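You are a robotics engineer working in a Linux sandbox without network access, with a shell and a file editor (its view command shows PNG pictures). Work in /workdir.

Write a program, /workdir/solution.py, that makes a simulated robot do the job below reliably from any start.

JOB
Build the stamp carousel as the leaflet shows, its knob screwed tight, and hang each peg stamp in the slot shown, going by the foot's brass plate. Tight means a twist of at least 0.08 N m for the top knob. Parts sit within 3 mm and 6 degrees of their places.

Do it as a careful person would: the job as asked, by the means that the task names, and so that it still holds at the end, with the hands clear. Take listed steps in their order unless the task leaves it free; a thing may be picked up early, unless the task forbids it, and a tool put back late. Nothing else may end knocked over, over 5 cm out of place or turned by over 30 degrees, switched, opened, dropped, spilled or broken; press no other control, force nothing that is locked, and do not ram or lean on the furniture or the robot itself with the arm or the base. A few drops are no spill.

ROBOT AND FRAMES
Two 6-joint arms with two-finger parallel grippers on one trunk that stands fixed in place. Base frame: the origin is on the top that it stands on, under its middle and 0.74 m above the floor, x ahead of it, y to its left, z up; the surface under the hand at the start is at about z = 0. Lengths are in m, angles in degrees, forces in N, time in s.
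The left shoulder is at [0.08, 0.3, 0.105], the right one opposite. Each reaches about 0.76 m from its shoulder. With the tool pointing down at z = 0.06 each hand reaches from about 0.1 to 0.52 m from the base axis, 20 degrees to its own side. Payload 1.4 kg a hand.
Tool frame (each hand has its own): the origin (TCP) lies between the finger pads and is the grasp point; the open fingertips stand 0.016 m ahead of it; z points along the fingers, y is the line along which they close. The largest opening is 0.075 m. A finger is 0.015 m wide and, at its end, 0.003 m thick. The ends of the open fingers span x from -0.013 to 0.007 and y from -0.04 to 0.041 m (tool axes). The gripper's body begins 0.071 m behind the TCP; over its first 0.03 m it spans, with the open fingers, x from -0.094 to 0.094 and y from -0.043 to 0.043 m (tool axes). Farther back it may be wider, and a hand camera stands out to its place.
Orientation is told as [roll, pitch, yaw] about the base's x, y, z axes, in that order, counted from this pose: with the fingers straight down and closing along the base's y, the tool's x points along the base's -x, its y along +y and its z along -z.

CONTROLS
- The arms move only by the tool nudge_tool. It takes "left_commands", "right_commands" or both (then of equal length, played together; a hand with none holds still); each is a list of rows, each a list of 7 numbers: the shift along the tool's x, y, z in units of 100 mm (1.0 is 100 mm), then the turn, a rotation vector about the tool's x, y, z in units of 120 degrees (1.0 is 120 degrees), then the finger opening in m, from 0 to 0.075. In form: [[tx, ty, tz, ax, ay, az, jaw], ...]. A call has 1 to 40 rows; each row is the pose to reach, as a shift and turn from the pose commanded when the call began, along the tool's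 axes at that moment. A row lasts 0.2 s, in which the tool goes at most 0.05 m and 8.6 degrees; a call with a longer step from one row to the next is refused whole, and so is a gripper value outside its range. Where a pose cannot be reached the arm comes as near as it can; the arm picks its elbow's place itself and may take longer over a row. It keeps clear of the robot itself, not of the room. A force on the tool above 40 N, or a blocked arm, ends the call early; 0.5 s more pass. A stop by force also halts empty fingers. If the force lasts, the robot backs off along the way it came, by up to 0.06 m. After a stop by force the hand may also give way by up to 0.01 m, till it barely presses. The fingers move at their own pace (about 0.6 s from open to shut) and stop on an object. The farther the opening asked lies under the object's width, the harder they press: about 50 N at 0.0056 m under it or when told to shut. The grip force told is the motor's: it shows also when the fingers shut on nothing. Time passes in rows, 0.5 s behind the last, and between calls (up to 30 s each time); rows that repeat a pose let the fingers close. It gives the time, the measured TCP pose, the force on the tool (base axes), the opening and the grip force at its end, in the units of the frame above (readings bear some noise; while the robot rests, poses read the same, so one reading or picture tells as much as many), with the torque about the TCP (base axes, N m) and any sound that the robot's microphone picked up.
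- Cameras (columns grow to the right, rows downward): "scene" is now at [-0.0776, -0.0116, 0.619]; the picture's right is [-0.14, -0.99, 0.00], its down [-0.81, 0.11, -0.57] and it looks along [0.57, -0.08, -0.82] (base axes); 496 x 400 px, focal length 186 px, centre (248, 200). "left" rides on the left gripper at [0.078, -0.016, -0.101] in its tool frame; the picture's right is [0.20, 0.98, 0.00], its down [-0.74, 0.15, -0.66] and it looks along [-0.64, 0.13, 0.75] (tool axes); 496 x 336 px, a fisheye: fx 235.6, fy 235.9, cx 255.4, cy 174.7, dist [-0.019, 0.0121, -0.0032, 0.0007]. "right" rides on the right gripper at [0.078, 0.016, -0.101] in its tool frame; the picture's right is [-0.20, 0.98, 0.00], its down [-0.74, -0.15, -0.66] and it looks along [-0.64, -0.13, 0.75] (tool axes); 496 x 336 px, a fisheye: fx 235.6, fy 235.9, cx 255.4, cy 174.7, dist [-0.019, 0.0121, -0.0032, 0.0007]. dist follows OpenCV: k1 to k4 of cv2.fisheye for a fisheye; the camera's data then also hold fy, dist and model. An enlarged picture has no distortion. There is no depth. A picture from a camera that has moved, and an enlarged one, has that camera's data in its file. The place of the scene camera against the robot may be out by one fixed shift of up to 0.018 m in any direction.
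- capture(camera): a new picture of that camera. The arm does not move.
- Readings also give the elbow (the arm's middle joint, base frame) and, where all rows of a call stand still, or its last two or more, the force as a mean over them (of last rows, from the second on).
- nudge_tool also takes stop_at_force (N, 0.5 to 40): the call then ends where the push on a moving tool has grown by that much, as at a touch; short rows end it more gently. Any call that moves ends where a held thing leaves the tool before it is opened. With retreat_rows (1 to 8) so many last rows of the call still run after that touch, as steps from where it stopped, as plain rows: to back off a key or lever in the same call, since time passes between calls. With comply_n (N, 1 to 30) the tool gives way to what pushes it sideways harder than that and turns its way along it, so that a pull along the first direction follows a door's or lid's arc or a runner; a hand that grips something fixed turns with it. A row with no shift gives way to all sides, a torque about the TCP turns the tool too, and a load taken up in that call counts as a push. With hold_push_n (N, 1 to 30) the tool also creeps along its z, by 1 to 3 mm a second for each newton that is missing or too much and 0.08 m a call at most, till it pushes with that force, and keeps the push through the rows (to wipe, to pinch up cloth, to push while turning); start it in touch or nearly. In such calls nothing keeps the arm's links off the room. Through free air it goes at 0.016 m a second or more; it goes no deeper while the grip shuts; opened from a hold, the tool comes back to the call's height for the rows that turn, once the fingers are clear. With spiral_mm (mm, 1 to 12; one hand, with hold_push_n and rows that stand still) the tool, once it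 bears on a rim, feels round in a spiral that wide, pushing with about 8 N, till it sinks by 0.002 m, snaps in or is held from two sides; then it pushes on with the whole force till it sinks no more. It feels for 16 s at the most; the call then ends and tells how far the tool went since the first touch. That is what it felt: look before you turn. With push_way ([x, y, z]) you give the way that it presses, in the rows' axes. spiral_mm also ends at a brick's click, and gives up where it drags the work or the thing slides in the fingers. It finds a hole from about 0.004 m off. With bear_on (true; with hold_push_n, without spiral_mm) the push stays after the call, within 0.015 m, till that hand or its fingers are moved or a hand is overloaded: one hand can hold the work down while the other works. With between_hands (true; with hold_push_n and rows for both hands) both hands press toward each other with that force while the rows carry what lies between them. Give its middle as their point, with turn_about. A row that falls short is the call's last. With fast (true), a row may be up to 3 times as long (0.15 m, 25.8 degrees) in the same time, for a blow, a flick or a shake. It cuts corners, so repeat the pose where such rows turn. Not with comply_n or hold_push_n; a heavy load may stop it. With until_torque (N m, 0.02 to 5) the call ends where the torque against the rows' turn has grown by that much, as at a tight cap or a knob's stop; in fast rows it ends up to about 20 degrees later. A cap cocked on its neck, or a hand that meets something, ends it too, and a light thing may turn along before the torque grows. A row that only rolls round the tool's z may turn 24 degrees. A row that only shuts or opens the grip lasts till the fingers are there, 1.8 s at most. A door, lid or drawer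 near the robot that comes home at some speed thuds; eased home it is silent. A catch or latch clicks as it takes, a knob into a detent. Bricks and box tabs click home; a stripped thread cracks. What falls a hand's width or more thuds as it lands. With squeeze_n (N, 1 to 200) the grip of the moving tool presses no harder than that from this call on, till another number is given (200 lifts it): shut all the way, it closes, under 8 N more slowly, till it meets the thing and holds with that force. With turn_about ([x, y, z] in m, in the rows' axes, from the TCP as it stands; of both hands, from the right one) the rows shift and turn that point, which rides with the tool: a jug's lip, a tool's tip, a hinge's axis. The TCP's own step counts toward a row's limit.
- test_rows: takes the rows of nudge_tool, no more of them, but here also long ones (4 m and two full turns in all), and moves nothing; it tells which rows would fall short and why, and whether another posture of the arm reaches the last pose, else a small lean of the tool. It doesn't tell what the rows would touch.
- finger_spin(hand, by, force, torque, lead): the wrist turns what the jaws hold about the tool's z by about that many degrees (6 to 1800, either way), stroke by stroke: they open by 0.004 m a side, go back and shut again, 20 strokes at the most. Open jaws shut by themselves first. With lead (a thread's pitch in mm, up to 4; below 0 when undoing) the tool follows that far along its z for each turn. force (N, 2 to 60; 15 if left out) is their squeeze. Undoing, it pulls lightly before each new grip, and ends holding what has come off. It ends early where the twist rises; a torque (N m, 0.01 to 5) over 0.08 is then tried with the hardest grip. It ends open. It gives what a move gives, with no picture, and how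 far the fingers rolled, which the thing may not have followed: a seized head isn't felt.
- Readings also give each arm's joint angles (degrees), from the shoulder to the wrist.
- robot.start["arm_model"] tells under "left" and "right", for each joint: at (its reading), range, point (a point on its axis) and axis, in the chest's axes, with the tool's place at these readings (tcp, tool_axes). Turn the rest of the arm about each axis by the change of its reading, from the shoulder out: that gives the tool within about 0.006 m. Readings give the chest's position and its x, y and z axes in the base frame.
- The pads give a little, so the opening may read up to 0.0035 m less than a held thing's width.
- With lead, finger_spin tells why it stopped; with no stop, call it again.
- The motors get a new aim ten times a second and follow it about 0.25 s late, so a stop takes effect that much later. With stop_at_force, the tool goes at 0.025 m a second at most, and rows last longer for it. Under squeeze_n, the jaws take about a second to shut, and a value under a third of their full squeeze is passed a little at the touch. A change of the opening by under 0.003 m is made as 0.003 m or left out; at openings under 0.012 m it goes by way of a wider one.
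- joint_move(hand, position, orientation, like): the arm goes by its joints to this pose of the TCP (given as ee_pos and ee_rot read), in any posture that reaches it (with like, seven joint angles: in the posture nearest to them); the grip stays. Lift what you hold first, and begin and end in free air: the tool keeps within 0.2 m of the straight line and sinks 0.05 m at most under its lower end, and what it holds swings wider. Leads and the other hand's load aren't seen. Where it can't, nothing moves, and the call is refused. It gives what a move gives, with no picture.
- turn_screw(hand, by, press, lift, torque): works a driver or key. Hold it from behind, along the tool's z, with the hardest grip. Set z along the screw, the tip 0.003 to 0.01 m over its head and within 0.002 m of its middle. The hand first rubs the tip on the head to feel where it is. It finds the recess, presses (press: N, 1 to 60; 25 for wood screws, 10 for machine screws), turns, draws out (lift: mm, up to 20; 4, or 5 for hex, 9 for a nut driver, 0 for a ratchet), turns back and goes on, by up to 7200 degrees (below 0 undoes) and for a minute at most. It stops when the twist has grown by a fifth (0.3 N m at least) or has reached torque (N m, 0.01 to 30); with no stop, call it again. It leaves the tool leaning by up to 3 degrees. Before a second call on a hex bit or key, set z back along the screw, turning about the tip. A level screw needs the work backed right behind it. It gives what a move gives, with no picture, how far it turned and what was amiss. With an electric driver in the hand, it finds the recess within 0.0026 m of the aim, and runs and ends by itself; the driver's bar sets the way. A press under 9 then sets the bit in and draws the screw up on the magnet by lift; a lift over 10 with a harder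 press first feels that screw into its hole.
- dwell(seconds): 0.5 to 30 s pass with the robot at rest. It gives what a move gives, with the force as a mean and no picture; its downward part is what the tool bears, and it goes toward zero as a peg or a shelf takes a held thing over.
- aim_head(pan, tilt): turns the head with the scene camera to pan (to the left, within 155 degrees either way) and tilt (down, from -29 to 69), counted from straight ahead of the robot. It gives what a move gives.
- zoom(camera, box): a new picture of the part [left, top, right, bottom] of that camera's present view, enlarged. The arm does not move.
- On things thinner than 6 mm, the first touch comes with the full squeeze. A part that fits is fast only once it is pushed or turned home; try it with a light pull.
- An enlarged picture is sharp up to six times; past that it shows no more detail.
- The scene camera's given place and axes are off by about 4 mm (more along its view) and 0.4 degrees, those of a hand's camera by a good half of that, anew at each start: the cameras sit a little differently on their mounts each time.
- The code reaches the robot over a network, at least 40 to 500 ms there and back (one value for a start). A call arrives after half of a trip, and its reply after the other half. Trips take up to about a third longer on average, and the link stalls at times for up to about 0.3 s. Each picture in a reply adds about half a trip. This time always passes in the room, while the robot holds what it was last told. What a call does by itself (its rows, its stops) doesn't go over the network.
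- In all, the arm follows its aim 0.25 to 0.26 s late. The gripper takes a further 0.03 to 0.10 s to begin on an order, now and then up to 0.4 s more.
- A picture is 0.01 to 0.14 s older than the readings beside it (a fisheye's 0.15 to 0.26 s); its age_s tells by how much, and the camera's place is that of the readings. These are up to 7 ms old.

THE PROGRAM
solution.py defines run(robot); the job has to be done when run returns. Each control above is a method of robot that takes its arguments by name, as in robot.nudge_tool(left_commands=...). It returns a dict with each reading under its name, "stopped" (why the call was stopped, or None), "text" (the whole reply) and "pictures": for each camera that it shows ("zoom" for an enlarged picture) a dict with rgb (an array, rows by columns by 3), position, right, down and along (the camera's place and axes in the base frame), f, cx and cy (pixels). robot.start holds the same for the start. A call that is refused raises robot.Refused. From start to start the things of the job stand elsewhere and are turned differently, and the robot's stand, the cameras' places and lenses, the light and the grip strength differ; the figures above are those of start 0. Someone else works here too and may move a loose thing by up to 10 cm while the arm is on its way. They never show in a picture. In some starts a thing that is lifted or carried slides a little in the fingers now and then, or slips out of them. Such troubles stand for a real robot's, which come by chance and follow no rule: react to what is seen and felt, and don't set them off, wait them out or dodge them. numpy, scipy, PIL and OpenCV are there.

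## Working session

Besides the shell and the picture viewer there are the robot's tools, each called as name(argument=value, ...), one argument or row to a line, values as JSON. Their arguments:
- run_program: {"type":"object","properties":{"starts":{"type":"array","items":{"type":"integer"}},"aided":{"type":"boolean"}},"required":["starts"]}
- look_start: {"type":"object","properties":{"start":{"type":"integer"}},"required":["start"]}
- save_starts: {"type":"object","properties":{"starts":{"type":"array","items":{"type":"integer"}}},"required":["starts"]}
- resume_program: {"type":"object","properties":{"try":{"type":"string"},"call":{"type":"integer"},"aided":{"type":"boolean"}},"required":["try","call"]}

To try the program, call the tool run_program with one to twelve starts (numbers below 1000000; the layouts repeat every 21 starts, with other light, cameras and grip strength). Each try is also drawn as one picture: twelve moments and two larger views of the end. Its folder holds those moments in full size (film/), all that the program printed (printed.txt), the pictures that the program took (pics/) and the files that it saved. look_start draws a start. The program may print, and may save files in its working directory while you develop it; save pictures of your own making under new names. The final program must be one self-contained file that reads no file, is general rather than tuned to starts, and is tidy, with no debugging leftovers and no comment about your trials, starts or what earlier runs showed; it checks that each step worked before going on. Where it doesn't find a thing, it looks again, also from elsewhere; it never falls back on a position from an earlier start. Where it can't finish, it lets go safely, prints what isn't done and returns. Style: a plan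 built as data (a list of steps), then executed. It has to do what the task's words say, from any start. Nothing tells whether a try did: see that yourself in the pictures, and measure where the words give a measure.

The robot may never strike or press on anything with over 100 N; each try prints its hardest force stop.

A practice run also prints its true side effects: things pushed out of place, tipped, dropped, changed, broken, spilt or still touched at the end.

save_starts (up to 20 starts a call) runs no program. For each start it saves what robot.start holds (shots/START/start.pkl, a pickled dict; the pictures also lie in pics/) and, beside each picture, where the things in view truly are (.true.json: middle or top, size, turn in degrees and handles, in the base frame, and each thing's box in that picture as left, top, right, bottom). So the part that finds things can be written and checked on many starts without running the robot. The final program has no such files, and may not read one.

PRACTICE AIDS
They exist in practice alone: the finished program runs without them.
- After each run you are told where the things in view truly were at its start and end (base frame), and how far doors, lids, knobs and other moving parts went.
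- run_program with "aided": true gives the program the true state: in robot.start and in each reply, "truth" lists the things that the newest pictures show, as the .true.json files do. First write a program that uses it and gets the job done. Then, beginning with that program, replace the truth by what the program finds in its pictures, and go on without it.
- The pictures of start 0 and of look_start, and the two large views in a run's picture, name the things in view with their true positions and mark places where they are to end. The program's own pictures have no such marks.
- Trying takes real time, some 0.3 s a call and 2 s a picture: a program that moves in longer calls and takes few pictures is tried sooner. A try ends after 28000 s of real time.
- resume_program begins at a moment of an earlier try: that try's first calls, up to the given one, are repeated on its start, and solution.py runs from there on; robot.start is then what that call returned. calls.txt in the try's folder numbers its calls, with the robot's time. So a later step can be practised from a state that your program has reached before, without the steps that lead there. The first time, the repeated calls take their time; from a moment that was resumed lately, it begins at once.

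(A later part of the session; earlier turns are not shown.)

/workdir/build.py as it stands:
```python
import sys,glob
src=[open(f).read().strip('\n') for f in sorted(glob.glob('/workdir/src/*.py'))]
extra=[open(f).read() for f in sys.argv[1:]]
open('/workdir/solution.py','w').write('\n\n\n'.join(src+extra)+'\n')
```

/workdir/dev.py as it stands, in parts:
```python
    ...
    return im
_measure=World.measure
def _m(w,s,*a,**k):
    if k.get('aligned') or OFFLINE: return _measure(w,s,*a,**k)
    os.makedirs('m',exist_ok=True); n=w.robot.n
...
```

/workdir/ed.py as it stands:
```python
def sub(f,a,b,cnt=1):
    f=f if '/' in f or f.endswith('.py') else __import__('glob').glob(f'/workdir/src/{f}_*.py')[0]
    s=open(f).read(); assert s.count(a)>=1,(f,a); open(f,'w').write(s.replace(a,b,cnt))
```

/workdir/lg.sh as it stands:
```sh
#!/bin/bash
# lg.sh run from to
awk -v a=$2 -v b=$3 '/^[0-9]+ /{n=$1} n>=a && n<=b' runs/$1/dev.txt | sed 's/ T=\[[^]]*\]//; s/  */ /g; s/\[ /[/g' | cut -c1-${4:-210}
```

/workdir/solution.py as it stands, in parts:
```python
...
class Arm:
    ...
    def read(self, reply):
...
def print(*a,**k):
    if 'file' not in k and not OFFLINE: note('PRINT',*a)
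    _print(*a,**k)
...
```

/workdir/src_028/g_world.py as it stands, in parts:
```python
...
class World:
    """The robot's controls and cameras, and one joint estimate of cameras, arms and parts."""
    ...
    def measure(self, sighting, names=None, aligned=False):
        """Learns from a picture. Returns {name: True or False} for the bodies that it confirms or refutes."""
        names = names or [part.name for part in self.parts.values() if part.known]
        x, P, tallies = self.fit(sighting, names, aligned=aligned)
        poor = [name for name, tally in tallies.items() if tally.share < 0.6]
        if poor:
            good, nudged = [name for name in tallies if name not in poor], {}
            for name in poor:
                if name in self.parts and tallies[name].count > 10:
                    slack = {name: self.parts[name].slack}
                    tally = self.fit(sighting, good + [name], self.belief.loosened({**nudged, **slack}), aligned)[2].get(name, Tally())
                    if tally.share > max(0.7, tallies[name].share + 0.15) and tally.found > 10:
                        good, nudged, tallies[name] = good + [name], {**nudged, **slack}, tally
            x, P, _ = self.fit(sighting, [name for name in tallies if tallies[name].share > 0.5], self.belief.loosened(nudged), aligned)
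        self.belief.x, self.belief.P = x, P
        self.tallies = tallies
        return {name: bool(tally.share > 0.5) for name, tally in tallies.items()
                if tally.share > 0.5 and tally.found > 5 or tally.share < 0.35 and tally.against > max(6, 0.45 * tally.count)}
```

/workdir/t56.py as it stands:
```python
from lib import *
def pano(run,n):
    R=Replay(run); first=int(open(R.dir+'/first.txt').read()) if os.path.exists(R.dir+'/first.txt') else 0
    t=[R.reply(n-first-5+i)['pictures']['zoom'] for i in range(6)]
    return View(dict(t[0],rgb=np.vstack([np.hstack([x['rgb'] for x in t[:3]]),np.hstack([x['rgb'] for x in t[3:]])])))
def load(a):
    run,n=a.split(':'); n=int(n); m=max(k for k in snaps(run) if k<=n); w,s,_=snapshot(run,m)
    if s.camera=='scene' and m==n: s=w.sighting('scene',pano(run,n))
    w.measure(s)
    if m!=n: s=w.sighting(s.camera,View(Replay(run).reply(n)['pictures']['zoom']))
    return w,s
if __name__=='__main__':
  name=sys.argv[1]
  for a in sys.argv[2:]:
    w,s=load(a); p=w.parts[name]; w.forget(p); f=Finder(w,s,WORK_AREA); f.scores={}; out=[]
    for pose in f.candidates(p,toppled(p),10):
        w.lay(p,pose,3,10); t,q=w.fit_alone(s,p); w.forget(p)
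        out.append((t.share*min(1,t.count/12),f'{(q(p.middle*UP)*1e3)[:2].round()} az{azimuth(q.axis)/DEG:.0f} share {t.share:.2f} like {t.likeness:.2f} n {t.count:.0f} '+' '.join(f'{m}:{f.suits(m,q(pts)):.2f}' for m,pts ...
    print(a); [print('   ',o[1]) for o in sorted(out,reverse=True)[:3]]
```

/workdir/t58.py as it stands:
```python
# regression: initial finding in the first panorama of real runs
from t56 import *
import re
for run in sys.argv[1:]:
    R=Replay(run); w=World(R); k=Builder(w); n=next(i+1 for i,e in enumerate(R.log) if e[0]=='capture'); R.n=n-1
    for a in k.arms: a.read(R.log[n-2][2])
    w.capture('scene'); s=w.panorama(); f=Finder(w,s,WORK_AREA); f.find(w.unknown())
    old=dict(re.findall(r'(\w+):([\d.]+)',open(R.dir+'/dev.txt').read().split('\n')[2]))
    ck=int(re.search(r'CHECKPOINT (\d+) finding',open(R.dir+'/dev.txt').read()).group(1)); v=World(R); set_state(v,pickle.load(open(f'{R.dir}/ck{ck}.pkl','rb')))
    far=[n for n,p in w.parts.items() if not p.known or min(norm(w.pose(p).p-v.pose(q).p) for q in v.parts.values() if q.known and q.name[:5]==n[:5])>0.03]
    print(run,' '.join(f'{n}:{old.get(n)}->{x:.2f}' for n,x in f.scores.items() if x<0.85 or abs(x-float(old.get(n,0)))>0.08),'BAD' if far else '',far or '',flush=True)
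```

View /workdir/runs/029_start33/film.png

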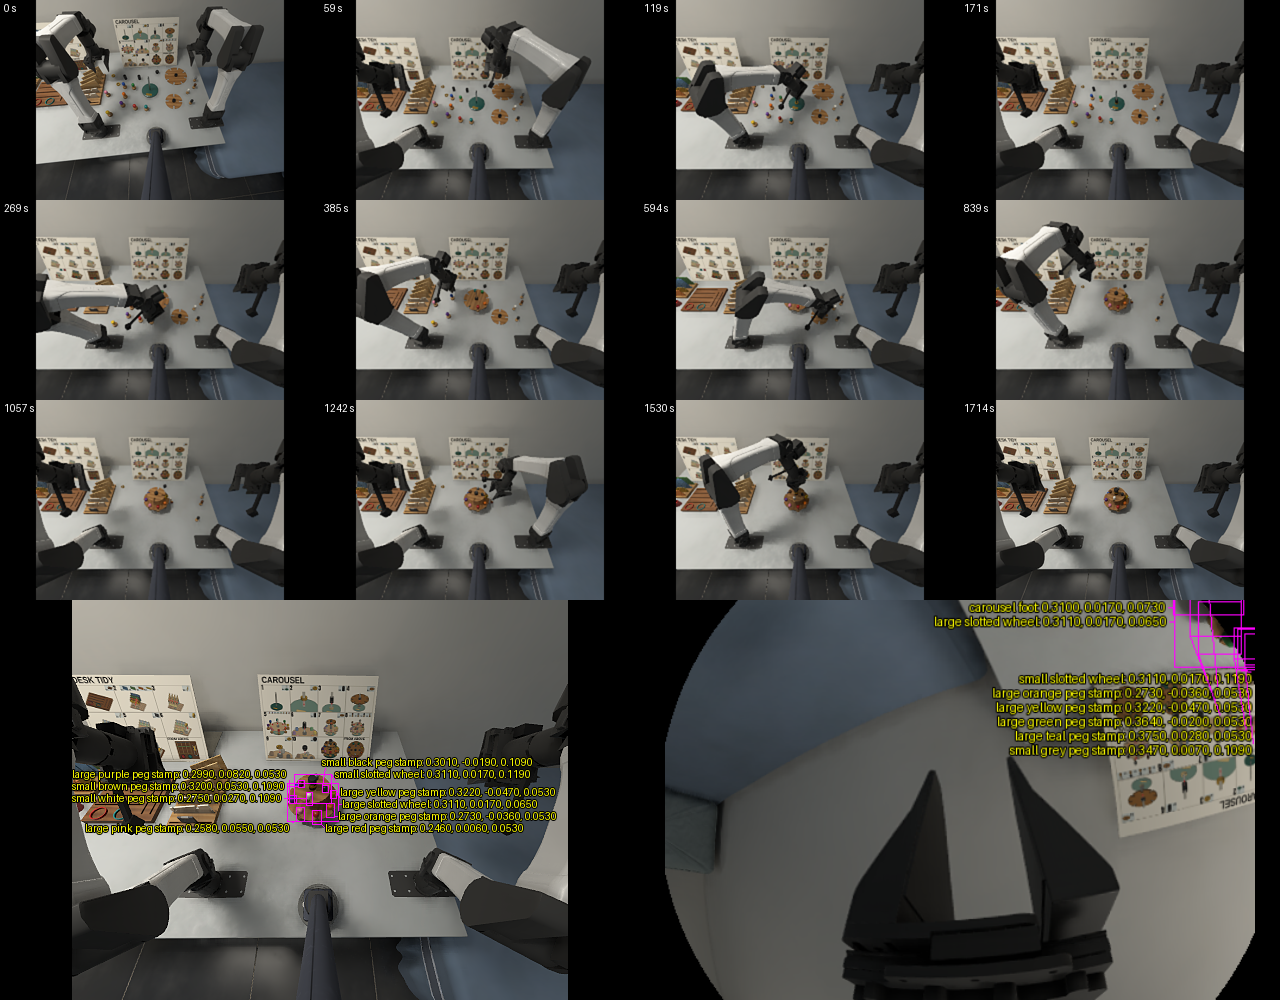

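```bash
cd /workdir && ./lg.sh 029_start33 548 640 200 | head -90
```

```text
549 move right 3 t=1228.4 at=[338.5 -78.4 83.3] miss=[0.7 -0.1 0.8 -0.2 0. 0. ] w=75.0 F=[-0.7, 0.1, -0.9] 
550 see right full n=163 low= dtool=[0.7 -0.2 -0.1 -0.2 -0. -0.1]
find right white:0.95@[317.1 -84.5 10.6][1. 0.3 -0.1]
===== white right tilt 93 spin 0 cost 8.1/0.6 at [317.1 -84.5 10.6] out [0. 0. 0.]
552 move right 33 t=1241.6 at=[338.5 -80.9 76.3] miss=[1.2 -0.8 0.5 -0.2 0.2 -0.1] w=63.2 F=[0.3, 0.7, 0.5] 
553 see right full n=152 low= dtool=[0.8 -0.2 0.9 -0.1 -0.3 -0.4]
554 move right 7 t=1244.6 at=[339.1 -83. 35.3] miss=[1.1 0.7 0.1 -0.2 -0.2 0.1] w=63.2 F=[-0.3, -0.2, 0.8] 
555 see right zoom n=254 low= dtool=[0.2 0.1 0.2 0. 0. -0. ]
556 move right 4 t=1247.0 at=[340.3 -81.7 20.5] miss=[-0. -0.8 -0.9 0.2 0.1 -0.3] w=63.2 F=[0.2, 0.3, 0.9] 
557 move right 3 t=1249.3 at=[340.1 -81.4 19.8] miss=[-0.1 -0.3 0.2 0.1 -0.1 -0.1] w=46.2 F=[-0.4, 0.4, -0.3] 
558 move right 6 t=1251.4 at=[340.1 -81. 58.8] miss=[0.1 -0.7 0.7 0. -0.1 -0. ] w=46.2 F=[-0.3, 0.4, 0.3] 
559 move right 17 t=1255.8 at=[304.9 -278.5 82.6] miss=[-2.5 -1.1 -1.2 -0.1 0.1 0.3] w=46.2 F=[-0.3, 0.6, -0.2] 
560 see right full n=35 low= dtool=[1.1 0.2 1.2 0.4 -0.4 -0.4] held white 0.97/27 off=[0.3 0.5 1.7 -0. 0.1 0.1] onfoot=[-65.7 315. 72.7] lean=[8.3 -56.7]
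561 see right zoom n=68 low= dtool=[0. 0. -0. 0. 0. 0.] held white 0.87/79 off=[-0.9 0.4 3.3 -0.6 0.1 -0.8] onfoot=[-66.5 315. 70.9] lean=[9. -56.6]
562 move right 7 t=1259.4 at=[302.5 -279.6 32.5] miss=[-0. -0.3 -0.3 -0.2 -0.2 -0.4] w=46.2 F=[0.0, 0.1, 0.5] 
563 move right 5 t=1261.3 at=[302.1 -280.7 21.3] miss=[0.7 0.8 -0.6 -0.1 -0.3 -0.2] w=46.2 F=[-1.2, 0.1, 0.2] 
564 move right 3 t=1263.1 at=[301.6 -280.9 20.3] miss=[0.9 0.3 0.7 0. 0.1 -0.2] w=56.2 F=[0.8, 0.8, -0.1] 
565 move right 10 t=1266.0 at=[301.7 -281.1 77.1] miss=[-0.4 0.5 -0.1 -0.1 0.1 0. ] w=56.2 F=[1.1, 0.5, 0.0] 
566 see right full n=38 low= dtool=[0.6 -0. 0.9 0.3 -0.3 -0.4]
PRINT the small white stamp: white was hard to reach
===== white right tilt 73 spin 0 cost 8.2/3.6 at [300.4 -304. 10.6] out [0. 0. 0.]
567 move right 19 t=1275.5 at=[299.8 -295.3 77.1] miss=[0.3 -0.8 -0.2 0. -0.1 -0.1] w=36.2 F=[0.0, -0.1, 1.1] 
568 see right full n=29 low= dtool=[0. 0.1 -0.1 0. -0. -0. ]
569 move right 7 t=1278.5 at=[301.5 -296.4 37.6] miss=[-0.4 0.1 -0.6 0.3 0.1 0.3] w=36.2 F=[-0.2, -0.1, 1.2] 
570 see right zoom n=128 low= dtool=[-0.3 -0.1 0.9 -0. 0. -0. ]
571 move right 5 t=1281.0 at=[300.7 -296.6 21.9] miss=[0.4 -0.1 -1.1 0.4 0.1 0.3] w=36.2 F=[-0.4, 0.9, 0.6] 
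572 move right 3 t=1283.5 at=[301.2 -295.8 21.3] miss=[-0.2 -0.5 0. -0.1 -0.1 -0.4] w=18.8 F=[-0.8, -0.9, 0.1] 
573 move right 6 t=1285.6 at=[300.7 -297.3 59.4] miss=[0.5 1.5 1.6 -0. -0. 0.1] w=18.8 F=[0.2, 1.3, -1.4] 
574 move right 16 t=1291.6 at=[304.6 -160.2 104.2] miss=[0.5 -0.3 0.7 0.2 0. -0.1] w=18.8 F=[0.9, -0.9, 1.0] 
575 see right zoom n=237 low= dtool=[0.2 0.6 0.8 0.2 -0.2 -0.3] held white 0.94/75 off=[1.4 0.6 -1.1 0.1 0.1 0.7] onfoot=[-36.5 167.9 96.8] lean=[41.8 -2. ]
576 move left 26 t=1298.5 at=[243.2 -128.9 151.8] miss=[1. -0.1 0.4 -0.1 -0.1 -0. ] w=32.0 F=[-0.3, -0.1, 0.2] 
577 see left full n=86 low= dtool=[0.1 -0.3 -0.9 0.2 0. -0.2] held white 1.00/8 off=[1.8 0.3 -0.8 0.2 -0.1 1. ] onfoot=[-35.8 167.8 96.6] lean=[41.7 -2.3]
578 move left 6 t=1301.4 at=[260.8 -132. 136.1] miss=[-0.2 -1.4 -0. 0.1 -0. -0.1] w=32.0 F=[-0.6, 1.4, 1.2] 
579 see left zoom n=27 low= dtool=[0.2 0.4 -0.2 0. 0. -0. ] held white 0.89/31 off=[2.4 0.6 -1. 0.4 -0.7 -0.8] onfoot=[-35.5 167.6 97.1] lean=[42.9 -1.9]
580 move left 4 t=1303.8 at=[269.8 -137.3 124.3] miss=[0.7 0.3 0.1 0.5 -0.2 -0. ] w=32.0 F=[-0.6, 1.0, 0.3] 
581 move left 3 t=1306.1 at=[269.9 -137.7 124.3] miss=[0.3 0.6 0.2 0.1 0.2 -0. ] w=15.6 F=[0.1, 0.3, -0.2] 
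582 move right 3 t=1307.8 at=[304.8 -160.1 104.8] miss=[0.3 0.2 0.5 -0. 0.1 -0. ] w=28.8 F=[-0.2, 0.4, 0.5] 
583 move left 7 t=1310.1 at=[244.4 -128.8 150.3] miss=[-0.5 0.5 2.2 -0.3 0.3 0.3] w=15.6 F=[-0.5, -0.7, 0.1] 
584 move right 14 t=1313.8 at=[222.7 -358.3 247.8] miss=[-3. -2.3 1.5 -0.2 -0.1 -0.2] w=28.8 F=[-0.7, -0.7, 0.1] 
585 move left 16 t=1318.2 at=[241.1 37.8 175.6] miss=[-0.1 0.2 -0.4 -0.3 0.1 0.2] w=15.6 F=[0.4, -1.0, 0.3] 
586 see left full n=136 low= dtool=[-0. 0.8 -0.1 0.1 0. -0. ] held white 1.00/6 off=[-0.8 -0.1 -0.6 0. 0.4 -0. ] onfoot=[68.9 0.1 128.5] lean=[-0.5 0.3]
587 see left zoom n=255 low= dtool=[0.4 -0.2 -0.4 0. 0. 0.1] held white 1.00/19 off=[-0. -0. -1.3 -0.1 1.7 0. ] onfoot=[69.5 0.2 128.3] lean=[-1.8 0.4]
588 move left 9 t=1322.6 at=[249.5 36.6 139.7] miss=[0.9 -1.2 0.5 0. -0.3 -0.5] w=15.6 F=[-1.1, 0.3, -0.4] 
589 see left zoom n=271 low= dtool=[-0.4 0.3 -0.3 0. -0.1 -0.1] held white 1.00/19 off=[0.2 -0.1 -1.6 -0.1 1.9 0.1] onfoot=[60.6 0.1 92.9] lean=[-0.5 0. ]
590 move left 6 t=1325.8 at=[261.3 32.6 140.7] miss=[0. 0.7 -0.9 -0. 0.1 -0.1] w=15.6 F=[-0.7, 0.4, -0.4] 
591 move left 6 t=1327.9 at=[271.9 31.3 136.9] miss=[2.4 -1.3 1. -0.1 -0.8 0.2] w=15.6 F=[0.2, -0.6, -0.2] 
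592 move left 4 t=1329.6 at=[271.1 31.3 133. ] miss=[0.7 -0.5 0.6 0.1 -0.5 0.2] w=15.6 F=[1.4, -1.3, 1.2] 
593 move left 3 t=1331.3 at=[271.2 31.5 132.8] miss=[0.3 -0.5 0.5 -0.3 0.1 0. ] w=25.6 F=[0.6, -1.0, 0.5] 
594 move left 7 t=1333.5 at=[272.4 29.4 172.1] miss=[-1.2 2. 0.8 0.6 0.5 0.1] w=25.6 F=[0.3, 0.2, 0.9] 
595 see left zoom n=348 low= dtool=[0.2 0.3 -0.4 0.1 -0.1 0. ]
DONE the small white stamp off [-0.4 -0.6 0.1] [0.1 -0.4 0. ] wheel [-0.1 0.1 0.4] calls 47 real 104 cpu 14
CHECKPOINT 596 the small white stamp
597 move left 15 t=1339.7 at=[221.8 359.9 253.3] miss=[-1.9 -0.3 -2.8 -0.2 0.3 -0.3] w=25.6 F=[0.2, -0.3, -0.6] 
598 see scene zoom n=393 low=foot:0.58/17
END the inspection calls 2 real 3 cpu 1
CHECKPOINT 599 the inspection
===== collar1 left tilt 28 spin 0 cost 4.0/0.1 at [468.4 286. 0. ] out [0. 0. 0.]
600 move left 15 t=1346.3 at=[463.4 285.5 78.3] miss=[-0.8 0.4 -1.2 -0.1 -0. 0. ] w=40.8 F=[0.7, -0.9, -1.2] 
601 see left full n=26 low= dtool=[0.4 -1.5 0.5 -0.2 -0. -0. ]
602 move left 8 t=1349.4 at=[463.4 285.7 36. ] miss=[-0.9 0.8 -1.8 0.1 0.1 -0. ] w=40.8 F=[0.2, 0.2, 0.4] 
603 see left zoom n=109 low= dtool=[0.3 0.3 0.2 -0.1 0.1 0. ]
604 move left 5 t=1351.9 at=[461.4 286.1 18.6] miss=[1.1 0. -0.3 0.1 -0. -0. ] w=40.8 F=[0.1, -0.1, 0.9] 
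605 move left 4 t=1353.6 at=[462.7 286.1 15.7] miss=[-0.1 -0.1 -0.3 0. -0. -0. ] w=40.8 F=[-0.8, 0.3, 2.8] 
606 move left 3 t=1356.2 at=[462.7 286.3 15.7] miss=[-0.2 -0.2 -0.2 -0.1 0. -0.1] w=24.8 F=[0.4, -0.3, 2.2] 
607 move left 6 t=1358.3 at=[463.4 287.2 52.9] miss=[-0.7 -0.8 2.7 -0. -0.1 -0. ] w=24.8 F=[-0.3, -0.2, -1.4] 
608 move left 21 t=1363.5 at=[310. 24.9 176.1] miss=[1.4 1.1 1.4 -0.4 -0.1 -0.2] w=24.8 F=[0.4, 0.0, 0.2] 
609 see left full n=172 low= dtool=[-0.1 0.5 0.1 0.2 -0.1 0. ] held collar1 0.90/17 off=[0.2 0.1 0.6 -0.2 0.7 0.1] onfoot=[1.4 0.6 159.8] lean=[-0.4 1.3]
610 see left zoom n=360 low= dtool=[0.2 -0.3 -0.2 0.1 0. -0. ] held collar1 0.89/58 off=[0.3 -0.1 0.2 -0. 0.5 0.1] onfoot=[1.5 0.8 159.8] lean=[-0.5 1.1]
611 move left 3 t=1366.5 at=[312. 26.5 166.4] miss=[-0.2 -0.7 0.7 -0.1 -0. 0.1] w=24.8 F=[0.3, -1.4, 0.9] 
612 see left zoom n=295 low= dtool=[-0.2 -0.1 -0.2 0. -0. 0. ] held collar1 0.88/56 off=[0.1 -0. 0.4 0. 0.6 -0. ] onfoot=[0.1 -0.4 150. ] lean=[-0.2 0.2]
613 move left 5 t=1369.1 at=[310.8 26.3 154.8] miss=[0.9 -0.2 0.4 -0. 0.1 0.1] w=24.8 F=[0.5, -0.2, 0.7] 
614 see left zoom n=286 low= dtool=[0.5 0.1 -0.3 0.1 -0. 0. ] held collar1 0.97/62 off=[0.1 -0. 0.6 0. 0.5 -0.2] onfoot=[0.1 -0.4 138.3] lean=[0.1 -0.1]
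615 move left 5 t=1371.8 at=[310.5 26.1 145.2] miss=[0.9 -0.1 0.1 0. 0. 0. ] w=24.8 F=[0.8, -0.5, -0.5] 
616 move left 3 t=1373.4 at=[311.5 25.5 146.1] miss=[-0.6 0.6 -0.8 0. 0. -0.1] w=34.8 F=[-1.0, -0.1, 0.5] 
617 move left 6 t=1375.7 at=[312.7 24.6 177.3] miss=[-1.2 0.9 -0.3 0.1 0.1 0.1] w=34.8 F=[1.3, -1.0, 0.2] 
618 see left full n=167 low= dtool=[-0.2 0.1 0.2 0.1 -0. -0. ]
619 see left zoom n=385 low= dtool=[-0. -0.2 -0.3 0.1 0.1 -0. ]
DONE the upper collar off [0.2 0.2 -0.4] [0.1 0.3 0. ] wheel [-0.1 0. 0.3] calls 20 real 29 cpu 2
CHECKPOINT 620 the upper collar
===== knob right tilt 30 spin 80 cost 0.8/0.4 at [468.7 -41. 0. ] out [0. 0. 0.]
621 move left 16 t=1383.1 at=[223. 359.8 252.4] miss=[-2.9 0.3 -1.9 -0.2 0.4 -0.1] w=34.8 F=[-0.6, -0.7, 0.3] 
622 move right 20 t=1388.0 at=[466.7 -46.8 77. ] miss=[1. -0.3 -0.1 0.1 -0. 0.1] w=40.8 F=[0.8, 0.1, 0.1] 
623 see right full n=193 low=foot:0.59/27 dtool=[0.2 0.5 0.5 -0.3 0.1 -0.1]
624 move right 7 t=1391.6 at=[467.3 -48.3 43.4] miss=[0.3 1. -1.2 0.1 -0.1 0.2] w=40.8 F=[-0.4, 0.5, -0.2] 
625 see right zoom n=90 low= dtool=[-0. -0.1 0.3 0. -0. 0. ]
626 move right 5 t=1394.2 at=[466.7 -47.3 26.8] miss=[0.9 0.2 -0.5 -0.1 0. 0.1] w=40.8 F=[0.0, -0.3, 0.1] 
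627 move right 3 t=1396.5 at=[466.4 -47. 25.4] miss=[0.8 -0.2 1. 0. -0. -0.2] w=24.8 F=[-0.2, -0.9, -0.4] 
628 move right 6 t=1398.6 at=[465.1 -46.7 63.4] miss=[1.3 -0.4 1.9 0.1 -0.1 -0.1] w=24.8 F=[0.1, 0.4, -0.5] 
629 move right 13 t=1402.2 at=[314.9 13.3 183.9] miss=[-0.3 1. 3.3 -0. -0.2 -0.3] w=24.8 F=[1.7, 1.0, 0.5] 
630 see right full n=165 low=white:0.58/11 dtool=[-0.5 -0.1 -0.6 -0.3 -0.1 -0.1] held knob 0.97/12 off=[-1.1 0.2 0.1 -0.1 0.7 0. ] onfoot=[0.5 0.5 158.3] lean=[0.2 -0.9]
```

```bash
cd /workdir; cat ov.sh; python3 build.py && python3 - <<'E'
import ast,re
src=open('solution.py').read(); t=ast.parse(src)
names=set()
for n in ast.walk(t):
    if isinstance(n,(ast.FunctionDef,ast.ClassDef)): names.add(n.name)
    if isinstance(n,ast.Name) and isinstance(n.ctx,ast.Store): names.add(n.id)
    if isinstance(n,ast.Attribute) and isinstance(n.ctx,ast.Store): names.add(n.attr)
    if isinstance(n,ast.arg): names.add(n.arg)
for n in sorted(names):
    if len(re.findall(r'\b'+n+r'\b',src))<2: print('once',n)
loads={n.attr for n in ast.walk(t) if isinstance(n,ast.Attribute) and isinstance(n.ctx,ast.Load)}|{n.id for n in ast.walk(t) if isinstance(n,ast.Name) and isinstance(n.ctx,ast.Load)}
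print('never loaded',sorted(names-loads))
print(max(len(l) for l in src.split('\n')), sum(len(l)>140 for l in src.split('\n')), len(src.split('\n')))
E
```

```text
#!/bin/bash
# ov.sh run-prefix: overview of troubles
for d in runs/$1_start*; do echo "== $d $(grep -c DONE $d/dev.txt) done, $(tail -n 400 $d/dev.txt | grep -o '^[0-9]* ' | tail -1) calls"; grep 'FAILED\|PRINT\|^find.*@\|CRASH\|Error' $d/dev.txt | grep -v 'is built' | cut -c1-${2:-170}; done
once __call__
once __matmul__
once run
never loaded ['_', '__call__', '__matmul__', 'run']
168 16 2491
```

```bash
cd /workdir && python3 - <<'E'
from ed import sub
sub('g','''        self.tallies = tallies
''','')
s=open('dev.py').read()
s=s.replace('''_measure=World.measure
def _m(w,s,*a,**k):
''','''_measure=World.measure; _fit=World.fit
def _ff(w,*a,**k):
    r=_fit(w,*a,**k)
    if getattr(w,'_grab',False): w.tallies=r[2]; w._grab=False
    return r
World.fit=_ff
def _m(w,s,*a,**k):
    w._grab=True
''')
open('dev.py','w').write(s)
E
python3 build.py dev.py && rm -rf src_030 && cp -r src src_030 && python3 t58.py 028_start19
```

```text
028_start19   
```

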